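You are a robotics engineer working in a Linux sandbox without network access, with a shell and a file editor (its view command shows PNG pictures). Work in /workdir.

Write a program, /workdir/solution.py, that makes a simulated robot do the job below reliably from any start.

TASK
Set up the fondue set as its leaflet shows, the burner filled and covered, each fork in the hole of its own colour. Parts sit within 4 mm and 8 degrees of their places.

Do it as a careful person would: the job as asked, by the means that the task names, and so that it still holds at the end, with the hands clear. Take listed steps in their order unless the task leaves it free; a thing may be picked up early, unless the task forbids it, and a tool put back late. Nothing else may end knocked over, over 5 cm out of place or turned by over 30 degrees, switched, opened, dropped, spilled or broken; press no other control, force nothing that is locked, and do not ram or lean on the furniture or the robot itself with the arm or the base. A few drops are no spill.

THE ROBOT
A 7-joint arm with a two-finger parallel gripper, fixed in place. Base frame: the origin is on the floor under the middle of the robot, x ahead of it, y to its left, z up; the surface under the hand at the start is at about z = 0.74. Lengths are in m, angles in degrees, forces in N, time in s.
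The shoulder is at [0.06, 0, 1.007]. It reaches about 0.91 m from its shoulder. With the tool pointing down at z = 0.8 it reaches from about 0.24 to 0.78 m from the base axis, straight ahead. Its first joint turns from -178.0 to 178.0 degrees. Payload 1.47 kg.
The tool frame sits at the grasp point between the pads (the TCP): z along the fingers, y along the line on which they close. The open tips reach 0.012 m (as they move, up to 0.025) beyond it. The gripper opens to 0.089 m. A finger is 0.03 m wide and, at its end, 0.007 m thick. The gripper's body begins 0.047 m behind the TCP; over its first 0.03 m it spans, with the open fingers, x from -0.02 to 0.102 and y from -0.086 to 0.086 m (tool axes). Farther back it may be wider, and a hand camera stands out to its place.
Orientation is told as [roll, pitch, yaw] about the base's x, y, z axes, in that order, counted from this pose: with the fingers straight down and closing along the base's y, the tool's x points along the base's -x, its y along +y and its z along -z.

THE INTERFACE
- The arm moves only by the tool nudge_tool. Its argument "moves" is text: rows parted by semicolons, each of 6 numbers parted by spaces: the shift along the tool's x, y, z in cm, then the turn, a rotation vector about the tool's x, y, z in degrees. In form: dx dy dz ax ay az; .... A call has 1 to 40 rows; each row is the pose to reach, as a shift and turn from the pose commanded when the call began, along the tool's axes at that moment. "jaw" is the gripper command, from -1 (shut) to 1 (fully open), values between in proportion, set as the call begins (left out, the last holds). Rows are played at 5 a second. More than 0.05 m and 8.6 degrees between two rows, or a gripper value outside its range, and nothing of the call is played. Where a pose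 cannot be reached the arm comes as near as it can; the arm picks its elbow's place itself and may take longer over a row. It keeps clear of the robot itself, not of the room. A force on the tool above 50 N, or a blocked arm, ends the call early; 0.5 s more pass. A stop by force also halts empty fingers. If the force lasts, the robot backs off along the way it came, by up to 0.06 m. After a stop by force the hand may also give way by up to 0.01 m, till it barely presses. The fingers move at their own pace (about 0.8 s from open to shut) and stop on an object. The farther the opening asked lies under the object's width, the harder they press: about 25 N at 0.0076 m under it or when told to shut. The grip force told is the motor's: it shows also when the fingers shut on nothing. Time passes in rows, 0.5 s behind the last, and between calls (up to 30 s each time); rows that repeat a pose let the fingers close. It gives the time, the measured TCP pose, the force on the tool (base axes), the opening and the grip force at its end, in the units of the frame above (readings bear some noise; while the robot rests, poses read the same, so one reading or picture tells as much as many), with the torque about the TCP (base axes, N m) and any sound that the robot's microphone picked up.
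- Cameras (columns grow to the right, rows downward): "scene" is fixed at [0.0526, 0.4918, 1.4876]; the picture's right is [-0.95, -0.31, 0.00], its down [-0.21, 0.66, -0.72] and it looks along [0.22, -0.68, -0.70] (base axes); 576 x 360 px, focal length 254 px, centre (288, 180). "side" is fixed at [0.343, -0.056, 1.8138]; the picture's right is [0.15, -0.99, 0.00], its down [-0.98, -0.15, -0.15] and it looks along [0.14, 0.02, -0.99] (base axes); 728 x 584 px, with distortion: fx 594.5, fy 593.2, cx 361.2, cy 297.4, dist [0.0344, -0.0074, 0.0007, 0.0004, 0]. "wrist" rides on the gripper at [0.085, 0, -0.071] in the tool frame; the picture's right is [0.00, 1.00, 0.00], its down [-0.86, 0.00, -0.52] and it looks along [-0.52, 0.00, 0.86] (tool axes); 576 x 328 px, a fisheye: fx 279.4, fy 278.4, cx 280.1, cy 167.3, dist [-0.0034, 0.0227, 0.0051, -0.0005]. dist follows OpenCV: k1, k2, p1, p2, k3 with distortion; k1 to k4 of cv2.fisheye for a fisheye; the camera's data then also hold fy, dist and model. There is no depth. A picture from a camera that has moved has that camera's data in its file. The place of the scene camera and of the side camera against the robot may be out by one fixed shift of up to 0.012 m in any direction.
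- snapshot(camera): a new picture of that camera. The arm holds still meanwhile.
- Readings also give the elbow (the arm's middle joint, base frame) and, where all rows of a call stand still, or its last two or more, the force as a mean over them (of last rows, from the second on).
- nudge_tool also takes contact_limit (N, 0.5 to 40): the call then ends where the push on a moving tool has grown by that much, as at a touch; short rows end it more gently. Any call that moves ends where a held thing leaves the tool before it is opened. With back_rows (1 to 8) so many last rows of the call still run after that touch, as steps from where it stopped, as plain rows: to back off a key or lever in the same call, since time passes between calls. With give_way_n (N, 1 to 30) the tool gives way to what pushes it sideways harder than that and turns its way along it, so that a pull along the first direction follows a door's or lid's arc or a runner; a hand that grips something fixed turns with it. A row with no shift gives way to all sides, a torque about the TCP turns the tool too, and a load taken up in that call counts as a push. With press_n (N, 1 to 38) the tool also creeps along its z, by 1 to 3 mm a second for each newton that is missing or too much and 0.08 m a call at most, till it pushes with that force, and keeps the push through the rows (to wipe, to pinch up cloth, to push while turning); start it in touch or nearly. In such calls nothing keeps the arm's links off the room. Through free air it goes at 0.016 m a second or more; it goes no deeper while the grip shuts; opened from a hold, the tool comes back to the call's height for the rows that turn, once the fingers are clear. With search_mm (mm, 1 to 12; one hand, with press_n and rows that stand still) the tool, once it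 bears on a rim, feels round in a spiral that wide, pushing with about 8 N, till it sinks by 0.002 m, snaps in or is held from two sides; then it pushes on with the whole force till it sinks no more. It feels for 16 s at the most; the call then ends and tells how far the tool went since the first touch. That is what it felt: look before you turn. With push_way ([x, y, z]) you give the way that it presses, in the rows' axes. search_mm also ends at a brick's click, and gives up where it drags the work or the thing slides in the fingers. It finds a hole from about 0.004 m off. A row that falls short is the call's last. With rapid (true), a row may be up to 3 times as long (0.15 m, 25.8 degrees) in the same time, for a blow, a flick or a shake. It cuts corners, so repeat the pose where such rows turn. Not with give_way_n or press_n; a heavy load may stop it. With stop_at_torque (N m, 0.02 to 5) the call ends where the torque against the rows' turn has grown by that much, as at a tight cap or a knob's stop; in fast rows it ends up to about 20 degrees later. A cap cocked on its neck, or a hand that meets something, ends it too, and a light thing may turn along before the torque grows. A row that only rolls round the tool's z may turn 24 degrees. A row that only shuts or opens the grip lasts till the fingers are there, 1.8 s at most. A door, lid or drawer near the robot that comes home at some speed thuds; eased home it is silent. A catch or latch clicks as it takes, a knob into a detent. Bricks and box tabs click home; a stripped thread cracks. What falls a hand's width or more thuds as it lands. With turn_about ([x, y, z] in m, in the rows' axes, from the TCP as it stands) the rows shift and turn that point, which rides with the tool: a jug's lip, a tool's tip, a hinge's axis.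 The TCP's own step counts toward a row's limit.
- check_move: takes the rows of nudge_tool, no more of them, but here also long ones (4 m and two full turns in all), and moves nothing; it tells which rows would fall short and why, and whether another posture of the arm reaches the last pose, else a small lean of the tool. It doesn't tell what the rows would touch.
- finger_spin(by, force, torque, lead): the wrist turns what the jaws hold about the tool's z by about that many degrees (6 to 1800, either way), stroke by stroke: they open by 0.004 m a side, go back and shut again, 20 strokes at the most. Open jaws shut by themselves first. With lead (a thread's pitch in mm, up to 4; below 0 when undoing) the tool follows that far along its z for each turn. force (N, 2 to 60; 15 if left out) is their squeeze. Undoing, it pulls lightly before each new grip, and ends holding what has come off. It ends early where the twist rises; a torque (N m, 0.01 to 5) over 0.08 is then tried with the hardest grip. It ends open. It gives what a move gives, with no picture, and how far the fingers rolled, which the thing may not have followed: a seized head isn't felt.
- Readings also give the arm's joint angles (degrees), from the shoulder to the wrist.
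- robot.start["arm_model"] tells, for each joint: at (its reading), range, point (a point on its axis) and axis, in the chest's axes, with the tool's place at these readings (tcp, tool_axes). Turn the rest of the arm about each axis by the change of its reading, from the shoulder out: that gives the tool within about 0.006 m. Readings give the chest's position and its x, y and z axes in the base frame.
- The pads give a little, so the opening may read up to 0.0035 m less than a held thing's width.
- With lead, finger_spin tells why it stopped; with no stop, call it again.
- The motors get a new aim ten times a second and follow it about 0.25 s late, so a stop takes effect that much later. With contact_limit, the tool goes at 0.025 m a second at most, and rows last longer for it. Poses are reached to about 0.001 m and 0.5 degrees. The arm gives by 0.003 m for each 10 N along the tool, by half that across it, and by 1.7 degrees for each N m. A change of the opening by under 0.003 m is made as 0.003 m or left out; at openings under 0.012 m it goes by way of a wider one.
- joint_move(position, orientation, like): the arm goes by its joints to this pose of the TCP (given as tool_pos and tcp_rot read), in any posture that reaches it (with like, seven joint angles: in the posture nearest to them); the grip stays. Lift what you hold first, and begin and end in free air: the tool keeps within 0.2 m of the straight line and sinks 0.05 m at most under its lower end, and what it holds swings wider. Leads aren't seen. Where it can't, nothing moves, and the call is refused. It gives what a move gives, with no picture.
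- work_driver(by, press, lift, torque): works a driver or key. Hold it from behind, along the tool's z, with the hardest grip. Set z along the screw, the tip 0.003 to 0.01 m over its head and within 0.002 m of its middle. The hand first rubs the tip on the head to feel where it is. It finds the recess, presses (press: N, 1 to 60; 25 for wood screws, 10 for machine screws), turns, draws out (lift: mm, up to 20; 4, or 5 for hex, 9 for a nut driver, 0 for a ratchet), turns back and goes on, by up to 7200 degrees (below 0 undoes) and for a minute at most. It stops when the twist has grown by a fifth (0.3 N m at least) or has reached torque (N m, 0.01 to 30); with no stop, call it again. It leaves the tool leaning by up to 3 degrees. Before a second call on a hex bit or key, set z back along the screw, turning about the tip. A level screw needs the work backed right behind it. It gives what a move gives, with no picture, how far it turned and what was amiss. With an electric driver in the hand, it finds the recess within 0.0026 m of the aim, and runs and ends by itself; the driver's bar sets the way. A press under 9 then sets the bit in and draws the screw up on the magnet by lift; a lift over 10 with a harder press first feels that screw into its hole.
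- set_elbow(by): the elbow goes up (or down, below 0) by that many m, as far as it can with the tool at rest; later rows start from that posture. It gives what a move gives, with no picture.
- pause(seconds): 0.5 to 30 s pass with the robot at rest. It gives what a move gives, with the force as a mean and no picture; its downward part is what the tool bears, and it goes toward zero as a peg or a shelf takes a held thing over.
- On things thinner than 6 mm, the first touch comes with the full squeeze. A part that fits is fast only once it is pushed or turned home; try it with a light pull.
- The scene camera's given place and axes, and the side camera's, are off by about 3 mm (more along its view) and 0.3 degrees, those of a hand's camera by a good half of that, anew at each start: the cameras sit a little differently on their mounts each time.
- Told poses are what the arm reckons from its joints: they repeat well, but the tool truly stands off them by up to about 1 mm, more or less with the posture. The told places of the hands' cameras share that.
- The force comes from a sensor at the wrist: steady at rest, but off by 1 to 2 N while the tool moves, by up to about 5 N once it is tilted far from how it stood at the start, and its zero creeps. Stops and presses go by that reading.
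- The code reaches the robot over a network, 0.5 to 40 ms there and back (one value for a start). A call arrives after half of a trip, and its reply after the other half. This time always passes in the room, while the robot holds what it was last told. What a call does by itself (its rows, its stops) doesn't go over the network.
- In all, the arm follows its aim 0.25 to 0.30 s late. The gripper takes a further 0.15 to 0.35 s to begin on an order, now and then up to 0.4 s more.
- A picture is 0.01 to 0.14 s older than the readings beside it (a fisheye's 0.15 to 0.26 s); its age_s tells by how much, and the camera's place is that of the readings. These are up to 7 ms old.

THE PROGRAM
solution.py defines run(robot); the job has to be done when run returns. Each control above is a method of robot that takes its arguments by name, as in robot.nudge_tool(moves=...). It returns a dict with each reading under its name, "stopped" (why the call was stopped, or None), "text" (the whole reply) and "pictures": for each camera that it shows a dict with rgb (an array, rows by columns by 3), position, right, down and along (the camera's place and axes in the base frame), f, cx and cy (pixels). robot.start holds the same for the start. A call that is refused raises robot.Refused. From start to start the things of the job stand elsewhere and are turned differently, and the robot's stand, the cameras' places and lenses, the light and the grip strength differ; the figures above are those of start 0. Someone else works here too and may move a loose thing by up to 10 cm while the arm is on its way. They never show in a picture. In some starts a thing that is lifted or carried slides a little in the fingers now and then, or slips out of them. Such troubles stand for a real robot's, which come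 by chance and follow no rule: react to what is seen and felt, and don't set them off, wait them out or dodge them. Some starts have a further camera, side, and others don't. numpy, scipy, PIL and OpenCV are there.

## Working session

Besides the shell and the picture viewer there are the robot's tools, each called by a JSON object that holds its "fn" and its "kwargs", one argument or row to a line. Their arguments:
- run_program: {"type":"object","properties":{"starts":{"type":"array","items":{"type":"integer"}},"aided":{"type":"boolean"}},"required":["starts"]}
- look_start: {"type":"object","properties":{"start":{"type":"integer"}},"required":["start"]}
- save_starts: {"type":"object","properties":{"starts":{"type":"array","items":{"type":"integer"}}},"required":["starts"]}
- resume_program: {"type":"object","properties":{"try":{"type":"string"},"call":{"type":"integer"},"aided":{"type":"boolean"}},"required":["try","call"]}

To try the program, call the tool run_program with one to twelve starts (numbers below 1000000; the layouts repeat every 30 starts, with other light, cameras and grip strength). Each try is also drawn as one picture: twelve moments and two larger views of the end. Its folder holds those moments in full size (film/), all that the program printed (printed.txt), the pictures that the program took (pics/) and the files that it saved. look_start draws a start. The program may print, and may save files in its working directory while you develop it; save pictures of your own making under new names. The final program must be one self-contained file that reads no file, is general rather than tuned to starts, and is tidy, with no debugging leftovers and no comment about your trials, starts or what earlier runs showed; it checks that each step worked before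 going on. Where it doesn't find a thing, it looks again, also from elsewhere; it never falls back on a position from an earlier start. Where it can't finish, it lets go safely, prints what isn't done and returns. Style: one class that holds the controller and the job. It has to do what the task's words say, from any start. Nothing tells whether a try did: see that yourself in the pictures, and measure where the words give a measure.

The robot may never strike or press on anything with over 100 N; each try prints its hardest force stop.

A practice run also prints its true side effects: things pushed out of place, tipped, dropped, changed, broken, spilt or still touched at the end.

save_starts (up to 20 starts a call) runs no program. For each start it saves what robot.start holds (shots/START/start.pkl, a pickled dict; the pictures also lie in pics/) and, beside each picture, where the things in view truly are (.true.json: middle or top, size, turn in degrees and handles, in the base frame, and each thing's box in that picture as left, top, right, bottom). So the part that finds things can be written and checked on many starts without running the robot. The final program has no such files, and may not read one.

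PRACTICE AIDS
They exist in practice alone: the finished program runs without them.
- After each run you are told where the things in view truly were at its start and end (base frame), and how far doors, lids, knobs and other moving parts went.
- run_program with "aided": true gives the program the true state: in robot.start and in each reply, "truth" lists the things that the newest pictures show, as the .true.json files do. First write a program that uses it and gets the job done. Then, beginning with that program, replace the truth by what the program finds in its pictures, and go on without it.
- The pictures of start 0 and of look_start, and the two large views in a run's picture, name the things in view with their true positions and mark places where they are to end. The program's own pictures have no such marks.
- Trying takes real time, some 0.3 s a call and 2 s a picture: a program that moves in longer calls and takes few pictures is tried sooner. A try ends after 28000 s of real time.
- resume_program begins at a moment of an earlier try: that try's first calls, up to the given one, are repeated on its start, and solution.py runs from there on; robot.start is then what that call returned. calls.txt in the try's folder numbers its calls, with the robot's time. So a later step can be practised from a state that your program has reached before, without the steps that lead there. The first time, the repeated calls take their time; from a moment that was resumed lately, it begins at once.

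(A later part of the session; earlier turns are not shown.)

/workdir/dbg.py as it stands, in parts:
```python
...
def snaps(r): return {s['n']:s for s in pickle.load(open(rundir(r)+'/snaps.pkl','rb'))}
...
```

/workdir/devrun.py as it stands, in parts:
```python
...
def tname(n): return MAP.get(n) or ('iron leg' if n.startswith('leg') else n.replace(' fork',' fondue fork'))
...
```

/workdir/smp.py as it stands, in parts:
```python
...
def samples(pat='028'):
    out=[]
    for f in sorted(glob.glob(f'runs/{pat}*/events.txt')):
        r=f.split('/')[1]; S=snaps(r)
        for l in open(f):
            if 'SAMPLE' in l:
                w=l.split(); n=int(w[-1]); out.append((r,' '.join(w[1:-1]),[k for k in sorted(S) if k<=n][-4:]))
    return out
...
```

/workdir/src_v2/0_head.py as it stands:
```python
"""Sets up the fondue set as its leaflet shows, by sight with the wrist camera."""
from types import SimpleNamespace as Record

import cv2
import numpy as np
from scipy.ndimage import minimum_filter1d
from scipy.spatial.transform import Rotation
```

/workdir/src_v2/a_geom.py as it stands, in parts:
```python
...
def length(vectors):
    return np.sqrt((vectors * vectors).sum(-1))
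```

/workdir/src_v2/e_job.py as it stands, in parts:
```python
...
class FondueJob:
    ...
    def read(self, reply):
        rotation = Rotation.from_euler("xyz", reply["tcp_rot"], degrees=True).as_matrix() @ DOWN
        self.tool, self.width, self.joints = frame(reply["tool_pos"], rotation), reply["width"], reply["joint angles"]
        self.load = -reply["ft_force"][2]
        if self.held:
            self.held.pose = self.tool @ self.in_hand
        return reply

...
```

```bash
cd /workdir; tail -n 40 src/e_job.py; cat devrun.py; cat dev_solution.py; cat ed.py; cat smp.py; cat dbg.py; cat crop.py; cat t_r.py; cat t_l.py
```

```text
                self.place(part, lambda: part.origin)
            except RuntimeError as trouble:
                print(f"{part.name}: while putting it back, {trouble}")
                for _ in range(8):
                    if not self.held or self.feel(raised(self.aim, -0.04)) > 0.002:
                        break
        if self.held:
            self.let_go()
        self.set_jaw(max(self.width, part.openings[-1]))
        if clearance(self.tool, hand_points(self.width), self.things()) < 0.025:
            self.play(between(self.aim, raised(self.aim, 0.05), 0.01)[1:])
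        part.since, part.sure = self.shots, False

    def set_up(self, part):
        for attempt in range(6):
            try:
                self.pick(part)
                self.place(part, lambda: self.choose_seat(part))
                self.centre(part)
                self.let_go()
                self.check(part, 0.0027 if attempt < 3 else 0.0036)
                return
            except (RuntimeError, self.robot.Refused) as trouble:
                print(f"{part.name}: {trouble}")
                self.recover(part)
                part.grip_costs += 2 * (part.grips[:, :3, 1] @ part.grips[part.chosen, :3, 1] > 0.9)
        raise RuntimeError(f"{part.name}: it could not be set up")

    def run(self):
        try:
            self.survey()
            for part in self.parts.values():
                self.set_up(part)
            print("The fondue set is set up.")
        except (RuntimeError, LookupError, self.robot.Refused) as trouble:
            print(f"Stopped: {trouble}. Not done: {', '.join(p.name for p in self.parts.values() if not p.placed)}.")


def run(robot):
    FondueJob(robot).run()
"""Development wrapper: runs src/*.py with logging."""
import glob as _g, json, pickle, os, sys, time, traceback
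for _f in sorted(_g.glob('/workdir/src/*.py')): exec(compile(open(_f).read(),_f,'exec'))
np.set_printoptions(precision=1,suppress=True,linewidth=200)
MAP={'burner cup':'burner cup','fuel gel':'fuel gel insert','collar':'brass burner collar','snuffer':'snuffer','pot ring':'iron pot ring','pot':'fondue pot','fork ring':'fork ring'}
def tname(n): return MAP.get(n) or ('iron leg' if n.startswith('leg') else n.replace(' fork',' fondue fork'))
LOG=None
def log(*a):
    print(*a,file=LOG,flush=True)
class Spy:
    def __init__(s,robot): s.r=robot; s.start=robot.start; s.Refused=robot.Refused; s.n=0; s.t=0; s.truth=[]; s.job=None; s.snaps=[]
    def __getattr__(s,name):
        f=getattr(s.r,name)
        def call(**k):
            s.n+=1
            try: o=f(**k)
            except s.Refused as e:
                log(f'   #{s.n} {name} REFUSED {e}'); raise
            if 'truth' in o and name=='snapshot':
                t=o['truth']; s.truth=t if isinstance(t,list) else t['things']
            if name=='snapshot':
                j=s.job; log(f'   #{s.n} snap')
                s.snaps.append(dict(n=s.n,camera=k.get('camera'),tool=j.tool,width=j.width,mount=j.mount,truth=s.truth,held=j.held and j.held.name,in_hand=j.in_hand,plate=j.plate.pose,
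                    parts={n:(p.pose,p.sure,p.placed) for n,p in j.parts.items()},furniture=[f.pose for f in j.furniture]))
            else:
                s.t=o['t']; ex={a:(round(b,3) if isinstance(b,float) else b) for a,b in k.items() if a not in('moves','position','orientation','like')}
                snd=[l for l in o['text'].split('\n') if 'sound' in l.lower() or 'heard' in l.lower()]
                log(f'   #{s.n} t{o["t"]:.0f} {name[:5]}',k.get('moves','').count(';')+1,ex or '',np.array(o['tool_pos'])*1000,np.array(o['tcp_rot']),'w%.1f'%(1000*o['width']),'F',np.array(o['ft_force']),'J3 %.0f J7 %.0f'%(o['joint angles'][2],o['joint angles'][6]),o['stopped'] or '',*snd)
            return o
        return call
def desc(part):
    if part.pose is None: return 'none'
    return '%s l%.0f h%.0f'%(middle(part.shape,part.pose)*1000,lean(part.pose),heading(part.pose))
_settle=settle
def settle(*a,**k):
    r=_settle(*a,**k); MARK.append(round(float(r[1]),2)); return r
MARK=[]
_quality=quality
def quality(*a,**k):
    r=_quality(*a,**k)
    if k.get('tinted')==False and r[1]>0.5: MARK.append('e%.2f'%r[0])
    return r
class Dev(FondueJob):
    def err(s,part):
        T=[t for t in s.robot.truth if t['name']==tname(part.name)]
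        if not T or part.pose is None: return ''
        c=middle(part.shape,part.pose); t=min(T,key=lambda t:length(c-t['centre'])); e=(c-t['centre'])*1000
        return 'ERR %s tilt %d yaw %d'%(e,t['tilt'],t['yaw'])
    def travel(s,goal):
        if not hasattr(s,'rng'): s.rng=np.random.default_rng([CFG.get('seed',0),int(abs(s.robot.start['joint angles'][0])*10),int(s.robot.start['pictures']['wrist']['rgb'].sum()%9973)]); s.done=set()
        p=s.held; f=None
        if p and p.name not in s.done:
            s.done.add(p.name); D=CFG.get('drop',{})
            if p.name in D: f=D[p.name]
            elif ' fork' not in p.name and s.rng.random()<CFG.get('random',0): f=max(0,s.rng.uniform(-.3,1))
            elif ' fork' in p.name and s.rng.random()<CFG.get('forks',0): f=max(0,s.rng.uniform(-.3,1))
        if f is not None:
            st=s.route(goal)
            if st[0,2,3]>s.tool[2,3]+.001: s.move(st[0],step=.015)
            k=int((len(st)-1)*f)
            if k: s.follow(st[:k+1])
            s.held=None; s.play([*st[k:k+5]]+[st[min(k+4,len(st)-1)]],jaw=float(min(1,(p.width+.016)/.0445-1))); p.pose=s.tool@s.in_hand; log(' TEST DROP %.2f'%f)
            raise RuntimeError('drop %.1f'%f)
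        return FondueJob.travel(s,goal)
    def tumble(s,p):
        rng=s.rng; H=float(CFG.get('height',.05))
        for _ in range(60):
            spot=s.on_board(*rng.uniform([-.06,-.3],[.17,.3])) if rng.random()<.6 else s.on_board(*polar(rng.uniform(.03,.1),rng.uniform(0,360))[:2])
            R=spin(rng.uniform(60,300))@DOWN@spin(rng.uniform(*CFG.get('pitch',(55,80))),[0,1,0]); T=frame(rotation=R)
            if R[2,0]<0: R=R@spin(-2*lean(frame(rotation=R@DOWN)),[0,1,0]); T=frame(rotation=R)
            pose=T@s.in_hand; c=middle(p.shape,pose); low=carry(pose,p.shape.skin)[:,2].min()
            T=frame(np.r_[spot[:2]-c[:2],spot[2]-low+rng.uniform(.6,1.4)*H+.015])@T
            pts=np.vstack([hand_points(p.width+.02),carry(s.in_hand,p.shape.skin)])
            below=raised(T@s.in_hand,np.array([0,-.03,-.06,-.09]))
            if posture(s.arm,T,s.things(p))[1] and clearance(T,pts,s.things(p))>.012 and clearance(below,p.shape.skin,[t for t in s.things(p,*s.ground) if not getattr(t,'placed',0)]).min()>.025:
                try: FondueJob.travel(s,T)
                except RuntimeError:
                    if not s.held: raise
                    continue
                s.held=None; s.set_jaw(min(.089,p.width+.025)); log(' TEST TUMBLE',p.name); return
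        raise RuntimeError('no tumble')
    def collect(s):
        s.survey(); s.travel(s.aim)
        for n in CFG['collect']:
            p=s.parts[n]
            try:
                s.pick(p); s.done.add(n); s.tumble(p); s.move(raised(s.aim,.04)); s.look_at(middle(p.shape,p.pose),.3,180)
                T=[t for t in s.robot.truth if t['name']==tname(n)]
                if not T: print(n,'lost'); p.pose=None; continue
                t=min(T,key=lambda t:length(middle(p.shape,p.pose)-t['centre'])); c=np.array(t['centre']); p.pose=frame(c-UP*p.shape.height/2); p.sure=False
                for yaw,far in ((60,.24),(300,.24),(130,.18)): s.look_at(c,far,yaw)
                log(' SAMPLE',n,s.robot.n); print(n,t['tilt'],end='; ')
            except RuntimeError as e:
                print(n,e,end='; '); s.held=None; s.recover(p)
    def run(s):
        if CFG.get('collect'): return s.collect()
        if CFG.get('noforks'):
            base=s.set_up; s.set_up=lambda p: None if ' fork' in p.name else base(p)
        FondueJob.run(s)
CFG=json.load(open('/workdir/cfg.json'))
_in_grip=in_grip
def in_grip(shape,pose,views):
    n=len(MARK); r=_in_grip(shape,pose,views); d=np.linalg.inv(pose)@r; del MARK[n+1:]
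    MARK.append('%s'%((r[:3,3]-pose[:3,3])*1000)+'%.0f q%.2f'%(lean(d),_quality(shape,r,views,[],False)[0]))
    return r
def wrapm(name):
    base=getattr(FondueJob,name)
    def m(s,*a,**k):
        part=a[0] if a and hasattr(a[0],'name') else None; t0=time.process_time(); MARK.clear()
        if name in BIG: log(f'{name} {part.name if part else ""} ...')
        try: r=base(s,*a,**k)
        except (RuntimeError,LookupError) as e:
            log(f' {name} !! {e}',MARK); raise
        extra=''
        if name=='choose_grip': extra='pitch %.0f open %.0f'%(lean(r[0]@frame(rotation=DOWN)),r[1]*1000)
        if name=='feel': extra='left %.1f'%(r*1000)
        if name=='gauge' and s.held: extra='in hand %s'%(s.in_hand[:3,3]*1000)
        if name=='find': extra=str(r)
        log(f' {name}',part.name+' '+desc(part)+' '+s.err(part) if part else '',extra,' '.join(map(str,MARK)),'%.1fs'%(time.process_time()-t0)); MARK.clear()
        return r
    setattr(Dev,name,m)
BIG=('set_up','pick','place','recover','survey','let_go')
for n in BIG+('find','look_around','choose_grip','gauge','check','feel','calibrate','centre'):
    if hasattr(FondueJob,n): wrapm(n)
def run(robot):
    global LOG
    LOG=open('events.txt','w'); spy=Spy(robot); job=Dev(spy); spy.job=job; t0=time.process_time()
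    try: job.run()
    except Exception: traceback.print_exc(file=LOG); print(traceback.format_exc()[-700:])
    finally:
        try: verdict(robot,job)
        except Exception as e: print('verdict',repr(e))
        pickle.dump(spy.snaps,open('snaps.pkl','wb')); print('calls',spy.n,'pics',len(spy.snaps),'t',spy.t,'cpu %.0f'%(time.process_time()-t0),'MB',__import__('resource').getrusage(0).ru_maxrss//1024)

def verdict(robot,job):
    if 'truth' not in robot.start: return
    T={}
    for cam in ('wrist','scene'):
        t=robot.snapshot(camera=cam)['truth']; t=t if isinstance(t,list) else t['things']
        for x in t: T[x['name']+str(x['centre'])]=x
    y0=round(job.plate.pose[1,3]/.005)*.005; y0=job.plate.pose[1,3] if 'y0' not in globals() else y0
    t=robot.start['truth']; t=t if isinstance(t,list) else t['things']
    for x in t:
        if x['name']=='red fondue fork': y0=x['centre'][1]+.18
    Z={'burner cup':773,'fuel gel':780,'collar':790,'snuffer':809,'pot ring':857,'pot':889,'fork ring':929}; out=[]; worst=0
    for n,p in job.parts.items():
        if not p.placed: continue
        want=np.array([550+1000*p.seat[0]+10*(n=='pot ring'),1000*(y0+p.seat[1]),Z.get(n,812 if 'leg' in n else 934)])
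        c=[x for x in T.values() if x['name']==tname(n)]
        if not c: out.append(n+'?'); continue
        x=min(c,key=lambda x:length(np.array(x['centre'])*1000-want)); e=np.array(x['centre'])*1000-want
        yaw=abs(wrap(x['yaw']+90,p.shape.period)) if p.shape.period else 0; worst=max(worst,length(e))
        if length(e)>2.4 or x['tilt']>3 or yaw>3: out.append('%s %s t%d y%d'%(n,e.round(),x['tilt'],yaw))
    print('worst %.1f'%worst,'; '.join(out))
import sys
sys.path.insert(0,'/workdir')
from devrun import run
import re
A,B,C,D,E=['/workdir/src/'+f for f in ('a_geom.py','b_shapes.py','c_vision.py','d_plan.py','e_job.py')]
def sub(f,a,b):
    s=open(f).read(); assert s.count(a)==1,(f,s.count(a),a); open(f,'w').write(s.replace(a,b))
def fn(f,name,new):
    """replace a function or method by name"""
    s=open(f).read(); m=re.search(r'^( *)def '+name+r'\(',s,flags=re.M); assert m,name
    ind=m.group(1); end=re.compile(r'\n\n+(?= {0,%d}\S)'%len(ind)).search(s,m.end()); end=end.start() if end else len(s.rstrip('\n'))
    new=new.strip('\n')
    open(f,'w').write(s[:m.start()]+new+s[end:] if new else s[:m.start()]+s[end:].lstrip('\n'))
from dbg import *
def samples(pat='028'):
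    out=[]
    for f in sorted(glob.glob(f'runs/{pat}*/events.txt')):
        r=f.split('/')[1]; S=snaps(r)
        for l in open(f):
            if 'SAMPLE' in l:
                w=l.split(); n=int(w[-1]); out.append((r,' '.join(w[1:-1]),[k for k in sorted(S) if k<=n][-4:]))
    return out
if __name__=='__main__':
    for r,name,N in samples():
        if (r[-2:],name) in [('60','burner cup'),('66','collar'),('67','snuffer')]: print(*['"%s:%d:%s"'%(r,n,name) for n in N],end=' ')
from lib import *
MAP={'burner cup':'burner cup','fuel gel':'fuel gel insert','collar':'brass burner collar','snuffer':'snuffer','pot ring':'iron pot ring','pot':'fondue pot','fork ring':'fork ring'}
def tname(n): return MAP.get(n) or ('iron leg' if n.startswith('leg') else n.replace(' fork',' fondue fork'))
PARTS={p.name:p for p in make_parts()}
def rundir(r): return sorted(glob.glob(f'/workdir/runs/{r}*'))[0]
def snaps(r): return {s['n']:s for s in pickle.load(open(rundir(r)+'/snaps.pkl','rb'))}
def view(r,n,S=None,mount=None):
    S=S or snaps(r); s=S[n]; f=sorted(glob.glob(rundir(r)+'/pics/*_wrist.png'),key=lambda f:int(os.path.basename(f).split('_')[0]))[1+sorted(S).index(n)]; pic=geo.load(f)
    m=S[max(S)]['mount'] if mount is None else mount; m=m if length(m[:3,3])>.05 else frame(np.array([.0851,0,-.0707])@CAM[:3,:3])@m
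    v=make_view(pic,s['tool'],s['width'],m); v.rgb=pic['rgb']; v.snap=s; v.n=n; return v
def things(s,but=()):
    T=[Record(shape=PLATE,pose=s['plate'],name='plate')]+[Record(shape=sh,pose=p,name='f') for sh,p in zip((LEAFLET,RACK,HOLDER),s['furniture'])]
    return T+[Record(shape=PARTS[n].shape,pose=p[0],name=n) for n,p in s['parts'].items() if p[0] is not None and n not in but]
if __name__=='__main__':
    r=sys.argv[1]; S=snaps(r); ims=[]; k=float(os.environ.get('K',1.3))
    for n in map(int,sys.argv[2:]):
        v=view(r,n,S); T=things(v.snap)
        im=overlay(v,[(t.shape,t.pose) for t in T if t.name!='f'] if not os.environ.get('RAW') else [],k=k); cv2.putText(im,str(n),(5,20),0,0.7,(0,255,255),2); ims.append(im)
    sheet(ims,int(os.environ.get('C',2)))
# crop.py run:n:part ... : enlarged crops round the true place of a part (O=1 overlays the estimate)
from dbg import *
ims=[]
for a in sys.argv[1:]:
    r,n,name=a.split(':'); n=int(n); v=view(r,n); p=v.snap['parts'][name][0]; sh=PARTS[name].shape
    T=[t for t in v.snap['truth'] if t['name']==tname(name)]; c=np.array(min(T,key=lambda t:length(middle(sh,p)-t['centre']))['centre']) if T else middle(sh,p)
    u=project(v,c); h=int(os.environ.get('H',50)); k=150/h
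    im=overlay(v,[(sh,p)] if os.environ.get('O') else [],k=k)
    ims.append(cv2.putText(cv2.getRectSubPix(im,(300,300),(float(u[0]*k),float(u[1]*k))),r[-2:]+':'+str(n),(3,14),0,.5,(0,255,255),1))
sheet(ims,int(os.environ.get('C',5)))
from dbg import *
from t_plan import world,teleport
def at_snap(r,n):
    S=snaps(r); s=S[n]; j=world(int(rundir(r).split('start')[1])%30); j.plate.pose=s['plate']
    for f,p in zip(j.furniture,s['furniture']): f.pose=p
    for k,(p,sure,placed) in s['parts'].items(): q=j.parts[k]; q.pose,q.sure,q.placed=p,sure,placed
    teleport(j,s['tool'],s['width']); return j
if __name__=='__main__':
    j=at_snap('020_start13',660); print(j.joints); j.joints[6]=66
    p=j.parts['red fork']; g,o=j.choose_grip(p); goal=raised(p.pose@g,.11); j.width=o
    print(posture(j.arm,goal))
    twist = bearing(goal) - bearing(j.tool) - posture(j.arm, goal)[0][6] + j.joints[6]; print(twist)
    for e in (1,2,.5):
        P=between(j.aim,goal,.025,twist,e); J,f=posture(j.arm,P,j.things(),easy=False); print(np.c_[J,f].round(0)[::2] if e==1 else f*1)
from t_r import *
r,name=sys.argv[1:3]; N=list(map(int,sys.argv[3:])); S=snaps(r); j=at_snap(r,N[0]); p=j.parts[name]; p.origin=p.pose
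for n in N:
    j.views.append(view(r,n,S)); t0=time.time(); pose=p.pose
    F=search(p.shape,j.guesses(p,.14),j.views,j.things(p),5)
    T=[t for t in S[n]['truth'] if t['name']==tname(name)]
    print(n,[(round(m,2),(middle(p.shape,q)*1000).round(),round(lean(q))) for q,m in F[:3]],T and T[0]['centre'],'%.1fs'%(time.time()-t0))
```

```bash
cd /workdir; cat > build.sh <<'EOF'
#!/bin/sh
cd /workdir; cat src/0_head.py src/a_geom.py src/b_shapes.py src/c_vision.py src/d_plan.py src/e_job.py > solution.py; python3 -c "import ast;ast.parse(open('solution.py').read())"; wc -l solution.py
EOF
chmod +x build.sh; ./build.sh
```

```text
1345 solution.py
```

{"fn": "run_program", "kwargs": {
  "starts": [100,101,102,103]
}}

```text
start 100: the program ran to its end; ended at 785 s after 473 calls; force stops 0; side effects: none; picture: runs/029_start100/film.png
truly, at the start (base frame, m): burner cup middle [0.651, -0.266, 0.764], turned 92.0 degrees; fuel gel insert middle [0.578, -0.138, 0.767], turned 177.0 degrees; brass burner collar middle [0.698, 0.02, 0.764], turned -91.0 degrees; snuffer middle [0.462, -0.155, 0.764], turned 61.0 degrees; iron leg middle [0.48, 0.275, 0.805], turned -90.0 degrees; iron leg middle [0.48, 0.225, 0.805], turned -90.0 degrees; iron leg middle [0.48, 0.175, 0.805], turned -90.0 degrees; iron pot ring middle [0.59, 0.21, 0.758], turned -90.0 degrees; fondue pot middle [0.702, 0.288, 0.785], turned -90.0 degrees; fork ring middle [0.704, 0.12, 0.765], turned -90.0 degrees; red fondue fork middle [0.73, -0.17, 0.821], turned -90.0 degrees; yellow fondue fork middle [0.68, -0.215, 0.821], turned -90.0 degrees; green fondue fork middle [0.68, -0.125, 0.821], turned -90.0 degrees; blue fondue fork middle [0.73, -0.215, 0.821],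 turned -90.0 degrees; white fondue fork middle [0.68, -0.17, 0.821], turned -90.0 degrees; purple fondue fork middle [0.73, -0.125, 0.821], turned -90.0 degrees
truly, at the end (base frame, m): burner cup middle [0.55, 0.01, 0.773], turned 122.0 degrees; fuel gel insert middle [0.55, 0.01, 0.78], turned -168.0 degrees; brass burner collar middle [0.55, 0.01, 0.79], turned -92.0 degrees; snuffer middle [0.549, 0.01, 0.809], turned 92.0 degrees; iron leg middle [0.515, 0.071, 0.812], turned -120.0 degrees; iron leg middle [0.516, -0.051, 0.812], turned -135.0 degrees; iron leg middle [0.62, 0.01, 0.812], turned -60.0 degrees; iron pot ring middle [0.56, 0.01, 0.857], turned -90.0 degrees; fondue pot middle [0.551, 0.01, 0.889], turned -89.0 degrees; fork ring middle [0.551, 0.01, 0.929], turned -89.0 degrees; red fondue fork middle [0.551, -0.03, 0.934], turned -90.0 degrees; yellow fondue fork middle [0.585, -0.01, 0.934], turned -90.0 degrees; green fondue fork middle [0.584, 0.03, 0.934], turned -90.0 degrees; blue fondue fork middle [0.55, 0.049, 0.934], turned -90.0 degrees; white fondue fork middle [0.517, 0.029, 0.934], turned -90.0 degrees; purple fondue fork middle [0.517, -0.01, 0.934], turned -90.0 degrees
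snuffer: it slipped out of the fingers
leg 1: it slipped out of the fingers
The fondue set is set up.

start 101: the program ran to its end; ended at 753 s after 449 calls; force stops 0; side effects: none; picture: runs/029_start101/film.png
truly, at the start (base frame, m): burner cup middle [0.689, -0.269, 0.764], turned 4.0 degrees; fuel gel insert middle [0.557, -0.299, 0.767], turned 158.0 degrees; brass burner collar middle [0.511, -0.188, 0.764], turned 33.0 degrees; snuffer middle [0.462, -0.299, 0.764], turned -58.0 degrees; iron leg middle [0.48, 0.275, 0.805], turned -90.0 degrees; iron leg middle [0.48, 0.225, 0.805], turned -90.0 degrees; iron leg middle [0.48, 0.175, 0.805], turned -90.0 degrees; iron pot ring middle [0.59, 0.21, 0.758], turned -90.0 degrees; fondue pot middle [0.764, 0.358, 0.785], turned 96.0 degrees; fork ring middle [0.704, 0.12, 0.765], turned -90.0 degrees; red fondue fork middle [0.73, -0.17, 0.821], turned -90.0 degrees; yellow fondue fork middle [0.68, -0.215, 0.821], turned -90.0 degrees; green fondue fork middle [0.68, -0.125, 0.821], turned -90.0 degrees; blue fondue fork middle [0.73, -0.215, 0.821], turned -90.0 degrees; white fondue fork middle [0.68, -0.17, 0.821], turned -90.0 degrees; purple fondue fork middle [0.73, -0.125, 0.821], turned -90.0 degrees
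truly, at the end (base frame, m): burner cup middle [0.55, 0.011, 0.773], turned 18.0 degrees; fuel gel insert middle [0.55, 0.01, 0.78], turned -171.0 degrees; brass burner collar middle [0.55, 0.01, 0.79], turned 63.0 degrees; snuffer middle [0.55, 0.011, 0.809], turned -14.0 degrees; iron leg middle [0.515, -0.051, 0.812], turned -135.0 degrees; iron leg middle [0.516, 0.071, 0.812], turned -106.0 degrees; iron leg middle [0.62, 0.01, 0.812], turned -105.0 degrees; iron pot ring middle [0.56, 0.011, 0.857], turned -90.0 degrees; fondue pot middle [0.551, 0.011, 0.889], turned 87.0 degrees; fork ring middle [0.551, 0.01, 0.929], turned -90.0 degrees; red fondue fork middle [0.551, -0.029, 0.934], turned -90.0 degrees; yellow fondue fork middle [0.585, -0.01, 0.934], turned -90.0 degrees; green fondue fork middle [0.584, 0.03, 0.934], turned -90.0 degrees; blue fondue fork middle [0.55, 0.049, 0.934], turned -90.0 degrees; white fondue fork middle [0.516, 0.03, 0.934], turned -90.0 degrees; purple fondue fork middle [0.517, -0.01, 0.934], turned -90.0 degrees
The fondue set is set up.

start 102: the program ran to its end; ended at 736 s after 449 calls; force stops 0; side effects: none; picture: runs/029_start102/film.png
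truly, at the start (base frame, m): burner cup middle [0.617, -0.267, 0.764], turned -74.0 degrees; fuel gel insert middle [0.751, 0.014, 0.767], turned 9.0 degrees; brass burner collar middle [0.543, -0.171, 0.764], turned -111.0 degrees; snuffer middle [0.63, -0.185, 0.764], turned 169.0 degrees; iron leg middle [0.48, 0.325, 0.805], turned -90.0 degrees; iron leg middle [0.48, 0.275, 0.805], turned -90.0 degrees; iron leg middle [0.48, 0.225, 0.805], turned -90.0 degrees; iron pot ring middle [0.59, 0.26, 0.758], turned -90.0 degrees; fondue pot middle [0.702, 0.338, 0.785], turned -90.0 degrees; fork ring middle [0.704, 0.17, 0.765], turned -90.0 degrees; red fondue fork middle [0.73, -0.12, 0.821], turned -90.0 degrees; yellow fondue fork middle [0.68, -0.165, 0.821], turned -90.0 degrees; green fondue fork middle [0.68, -0.075, 0.821], turned -90.0 degrees; blue fondue fork middle [0.73, -0.165, 0.821], turned -90.0 degrees; white fondue fork middle [0.68, -0.12, 0.821], turned -90.0 degrees; purple fondue fork middle [0.73, -0.075, 0.821], turned -90.0 degrees
truly, at the end (base frame, m): burner cup middle [0.55, 0.06, 0.773], turned -45.0 degrees; fuel gel insert middle [0.55, 0.06, 0.78], turned -5.0 degrees; brass burner collar middle [0.549, 0.06, 0.79], turned -112.0 degrees; snuffer middle [0.549, 0.059, 0.809], turned -131.0 degrees; iron leg middle [0.515, 0.121, 0.812], turned -120.0 degrees; iron leg middle [0.515, -0.001, 0.812], turned -135.0 degrees; iron leg middle [0.62, 0.06, 0.812], turned -120.0 degrees; iron pot ring middle [0.56, 0.06, 0.857], turned -90.0 degrees; fondue pot middle [0.55, 0.06, 0.889], turned -90.0 degrees; fork ring middle [0.55, 0.06, 0.929], turned -90.0 degrees; red fondue fork middle [0.551, 0.021, 0.934], turned -90.0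 degrees; yellow fondue fork middle [0.585, 0.04, 0.934], turned -89.0 degrees; green fondue fork middle [0.584, 0.079, 0.934], turned -90.0 degrees; blue fondue fork middle [0.551, 0.099, 0.934], turned -90.0 degrees; white fondue fork middle [0.517, 0.079, 0.934], turned -90.0 degrees; purple fondue fork middle [0.516, 0.04, 0.934], turned -89.0 degrees
The fondue set is set up.

start 103: the program ran to its end; ended at 735 s after 432 calls; force stops 0; side effects: none; picture: runs/029_start103/film.png
truly, at the start (base frame, m): burner cup middle [0.574, -0.268, 0.764], turned 11.0 degrees; fuel gel insert middle [0.596, -0.173, 0.767], turned 81.0 degrees; brass burner collar middle [0.737, -0.281, 0.764], turned -79.0 degrees; snuffer middle [0.462, -0.312, 0.764], turned 94.0 degrees; iron leg middle [0.48, 0.275, 0.805], turned -90.0 degrees; iron leg middle [0.48, 0.225, 0.805], turned -90.0 degrees; iron leg middle [0.48, 0.175, 0.805], turned -90.0 degrees; iron pot ring middle [0.59, 0.21, 0.758], turned -90.0 degrees; fondue pot middle [0.637, 0.38, 0.784], turned -12.0 degrees; fork ring middle [0.704, 0.12, 0.765], turned -90.0 degrees; red fondue fork middle [0.73, -0.17, 0.821], turned -90.0 degrees; yellow fondue fork middle [0.68, -0.215, 0.821], turned -90.0 degrees; green fondue fork middle [0.68, -0.125, 0.821], turned -90.0 degrees; blue fondue fork middle [0.73, -0.215, 0.821], turned -90.0 degrees; white fondue fork middle [0.68, -0.17, 0.821], turned -90.0 degrees; purple fondue fork middle [0.73, -0.125, 0.821], turned -90.0 degrees
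truly, at the end (base frame, m): burner cup middle [0.551, 0.01, 0.773], turned 41.0 degrees; fuel gel insert middle [0.55, 0.01, 0.78], turned 126.0 degrees; brass burner collar middle [0.55, 0.01, 0.79], turned -78.0 degrees; snuffer middle [0.55, 0.01, 0.809], turned -161.0 degrees; iron leg middle [0.515, 0.071, 0.812], turned -60.0 degrees; iron leg middle [0.515, -0.05, 0.812], turned -90.0 degrees; iron leg middle [0.621, 0.01, 0.812], turned -75.0 degrees; iron pot ring middle [0.56, 0.01, 0.857], turned -90.0 degrees; fondue pot middle [0.551, 0.009, 0.889], turned -91.0 degrees; fork ring middle [0.552, 0.01, 0.929], turned -90.0 degrees; red fondue fork middle [0.552, -0.03, 0.934], turned -90.0 degrees; yellow fondue fork middle [0.587, -0.01, 0.934], turned -90.0 degrees; green fondue fork middle [0.585, 0.029, 0.934], turned -90.0 degrees; blue fondue fork middle [0.552, 0.049, 0.934], turned -90.0 degrees; white fondue fork middle [0.518, 0.029, 0.934], turned -90.0 degrees; purple fondue fork middle [0.519, -0.01, 0.934], turned -90.0 degrees
The fondue set is set up.
```

```bash
cd /workdir; cp dev_solution.py solution.py; export OMP_NUM_THREADS=1; cat lib.py; cat t_plan.py | head -50; python3 - <<'EOF'
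from smp import *
for r,name,N in samples():
    S=snaps(r); s=S[N[-1]]; p=s['parts'][name][0]
    T=[t for t in s['truth'] if t['name']==tname(name)]
    t=min(T,key=lambda t:length(p[:3,3]-t['centre'])) if T else None
    print(r[-2:],name,N,t and (t['centre'],t['tilt']))
print(t)
EOF
```

```text
import glob as _g, json, pickle, os, sys, time
for _f in sorted(_g.glob('/workdir/src/*.py')): exec(compile(open(_f).read(),_f,'exec'))
import glob, geo
np.set_printoptions(precision=4,suppress=True,linewidth=170)
CAM=frame([0.085,0,-0.071],Rotation.from_matrix(np.array([[0,1,0],[-0.8554,0,-0.5180],[-0.5180,0,0.8554]]).T).as_matrix())
def load_view(p,width=0.089,mount=np.eye(4)):
    pic=geo.load(p)
    told=frame(pic['position'],Rotation.from_matrix(np.array([pic['right'],pic['down'],pic['along']]).T).as_matrix())
    v=make_view(pic,told@np.linalg.inv(CAM),width,frame(CAM[:3,3]@CAM[:3,:3])@mount); v.rgb=pic['rgb']; v.name=os.path.basename(p)[:3]; return v
def truth(s):
    T={}
    for f in glob.glob(f'/workdir/shots/{s%30}/pics/*.true.json'):
        for t in json.load(open(f))['things']:
            n=t['name']
            if n=='iron leg': n+='%.2f'%t['centre'][1]
            T.setdefault(n,t)
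    return T
def overlay(v,items,k=2,gain=1.2,box=None,others=(),spots=False,skin=False):
    im=cv2.resize((255*(v.rgb[:,:,::-1]/255.)**(1/gain)).astype(np.uint8),None,fx=k,fy=k,interpolation=cv2.INTER_CUBIC)
    al=[]
    def dot(uv,c,r=14):
        for u in uv: cv2.circle(im,tuple(int(x) for x in ((u+0.5)*k-0.5)*16),r,c,-1,cv2.LINE_AA,4)
    for sh,pose in items:
        if not len(sh.edges) or skin:
            for b in sh.boxes:
                c=grid(*b.T)
                for i in range(8):
                    for j in range(i):
                        if bin(i^j).count('1')==1: dot(project(v,carry(pose,np.linspace(c[i],c[j],40))),(255,0,255),10)
            if not len(sh.edges): continue
        P,_=outline(v,sh,pose,others)
        al.append(project(v,carry(pose,sh.skin)))
        if len(P): dot(project(v,carry(pose,P[:,:3])),(0,255,0))
        if spots: dot(project(v,carry(pose,sh.spots)),(0,0,255),20)
    if box and al:
        uv=np.vstack(al)*k; c=(uv.min(0)+uv.max(0))/2; h=max((uv.max(0)-uv.min(0)).max()/2*1.2,30*k); s=box/2/h
        im=cv2.warpAffine(im,np.array([[s,0,box/2-s*c[0]],[0,s,box/2-s*c[1]]]),(box,box),flags=cv2.INTER_AREA)
    elif box: im=cv2.resize(im,(box,box))
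    return im
def sheet(ims,cols,out='/workdir/v/m.png'):
    ims=list(ims)
    while len(ims)%cols: ims.append(np.zeros_like(ims[0]))
    cv2.imwrite(out,np.vstack([np.hstack(ims[i:i+cols]) for i in range(0,len(ims),cols)]))
from lib import *
MAP={'burner cup':'burner cup','fuel gel':'fuel gel insert','collar':'brass burner collar','snuffer':'snuffer','pot ring':'iron pot ring','pot':'fondue pot','fork ring':'fork ring'}
def world(s,rng=None):
    st=pickle.load(open(f'shots/{s}/start.pkl','rb')); j=FondueJob(Record(start=st)); T=truth(s); y0=T['red fondue fork']['centre'][1]+0.18
    j.plate.pose=frame([.55,y0,.752]); j.ground+=[Record(shape=BOARD,pose=j.plate.pose),Record(shape=TABLE,pose=raised(j.plate.pose,-.012))]
    j.furniture=[Record(shape=LEAFLET,pose=frame([.795,y0,.745],spin(30,[0,1,0]))),Record(shape=RACK,pose=frame([.705,y0-.18,.756])),Record(shape=HOLDER,pose=frame([.48,y0+.215,.755]))]
    for n,p in j.parts.items():
        p.sure=True
        if n.startswith('leg'): p.pose=frame([.48,y0+.115+.05*int(n[-1]),.755]); continue
        t=T[MAP.get(n) or n.replace(' fork',' fondue fork')]; c=np.array(t['centre'])
        if n=='pot ring': c[0]-=0.01
        R=spin(t['yaw']+90.)
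        if t['tilt']>2:
            d=inside(j.plate.pose,c); out=np.array([max(0,d[0]-0.2)-max(0,-0.1-d[0]),max(0,d[1]-0.345),0]); out/=length(out)
            R=spin(float(t['tilt']),np.cross(UP,out))@R
            p.pose=frame(c-R[:,2]*p.shape.height/2,R)
        else: p.pose=frame([c[0],c[1],t['foot_top_z'][0]],R)
    return j
def teleport(j,tool,width):
    j.tool=j.aim=tool; j.width=width; j.joints=posture(j.arm,tool)[0]
    if j.held: j.held.pose=tool@j.in_hand
if __name__=='__main__':
  for s in map(int,sys.argv[1:]):
    j=world(s); teleport(j,j.viewpoint(j.on_board(.13,-.26,.008),.34,100,15),.089); out=[]; t0=time.time()
    for n,p in j.parts.items():
        try:
            g,o=j.choose_grip(p); tool=p.pose@g
            gap=clearance(tool,hand_points(o),j.things(p,*j.ground)); txt='%s %d/%d/%d'%(n[:4],lean(g@frame(rotation=DOWN)),o*1000,gap*1000)
            j.width=o; high=raised(tool,np.array([0.11,0.08,0.05])); j.route(high[posture(j.arm,high,easy=False)[1].argmax()])
            j.held=p; j.in_hand=np.linalg.inv(g); teleport(j,raised(tool,0.016),p.width)
            c=j.choose_seat(p); goal=raised(c,p.depth+0.017)@g; r=j.route(goal)
            txt+=' h%d'%(1000*((r@j.in_hand)[:,2,3].max()-.752))
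            teleport(j,raised(goal,0.05),p.openings[-1]); j.held=None; p.pose=c; p.placed=True
            out.append(txt)
        except RuntimeError as e:
            out.append('**%s %s**'%(n,e)); j.held=None; p.pose=j.seat(p)[0]
    print(s,'%.0fs'%(time.time()-t0),' | '.join(out),flush=True)
60 burner cup [50, 53, 57, 61] ([0.498, 0.127, 0.777], 91)
60 fuel gel [80, 83, 87, 91] ([0.671, -0.046, 0.773], 90)
60 fork ring [134, 137, 141, 145] ([0.427, -0.058, 0.764], 13)
60 pot [164, 167, 171, 175] ([0.696, 0.003, 0.785], 0)
61 burner cup [50, 53, 57, 61] ([0.489, -0.025, 0.764], 0)
61 fuel gel [80, 83, 87, 91] ([0.663, 0.104, 0.773], 90)
61 fork ring [127, 130, 134, 138] ([0.554, 0.113, 0.777], 3)
62 burner cup [49, 52, 56, 60] ([0.554, 0.059, 0.77], 16)
62 fuel gel [86, 89, 93, 97] ([0.684, 0.358, 0.772], 90)
62 fork ring [130, 133, 137, 141] ([0.44, 0.209, 0.767], 16)
62 pot [161, 164, 168, 172] ([0.658, 0.246, 0.786], 1)
64 snuffer [70, 73, 77, 81] ([0.574, -0.041, 0.764], 0)
64 fork ring [100, 103, 107, 111] ([0.518, 0.129, 0.783], 9)
64 pot [130, 133, 137, 141] ([0.777, 0.163, 0.784], 15)
66 burner cup [50, 53, 57, 61] ([0.547, 0.049, 0.778], 14)
66 fuel gel [79, 82, 86, 90] ([0.657, -0.082, 0.772], 90)
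66 collar [111, 114, 118, 122] ([0.655, 0.065, 0.775], 155)
66 snuffer [141, 144, 148, 152] ([0.576, 0.171, 0.764], 0)
66 fork ring [172, 175, 179, 183] ([0.5, -0.231, 0.765], 0)
67 burner cup [50, 53, 57, 61] ([0.555, -0.064, 0.773], 0)
67 collar [93, 96, 100, 104] ([0.596, -0.057, 0.786], 147)
67 snuffer [123, 126, 130, 134] ([0.579, 0.124, 0.765], 135)
67 fork ring [152, 155, 159, 163] ([0.718, 0.135, 0.765], 0)
67 pot [183, 186, 190, 194] ([0.533, -0.13, 0.796], 17)
{'name': 'fondue pot', 'centre': [0.533, -0.13, 0.796], 'size': [0.152, 0.114, 0.067], 'yaw': -12.0, 'tilt': 17, 'foot_top_z': [0.746, 0.847]}
```

```bash
cd /workdir; export OMP_NUM_THREADS=1; H=45 C=4 python3 crop.py "028_start60:"{50,53,57,61}":burner cup" "028_start66:"{111,114,118,122}":collar" "028_start67:"{123,126,130,134}":snuffer" "028_start61:"{80,83,87,91}":fuel gel"
```

```text
(no output)
```

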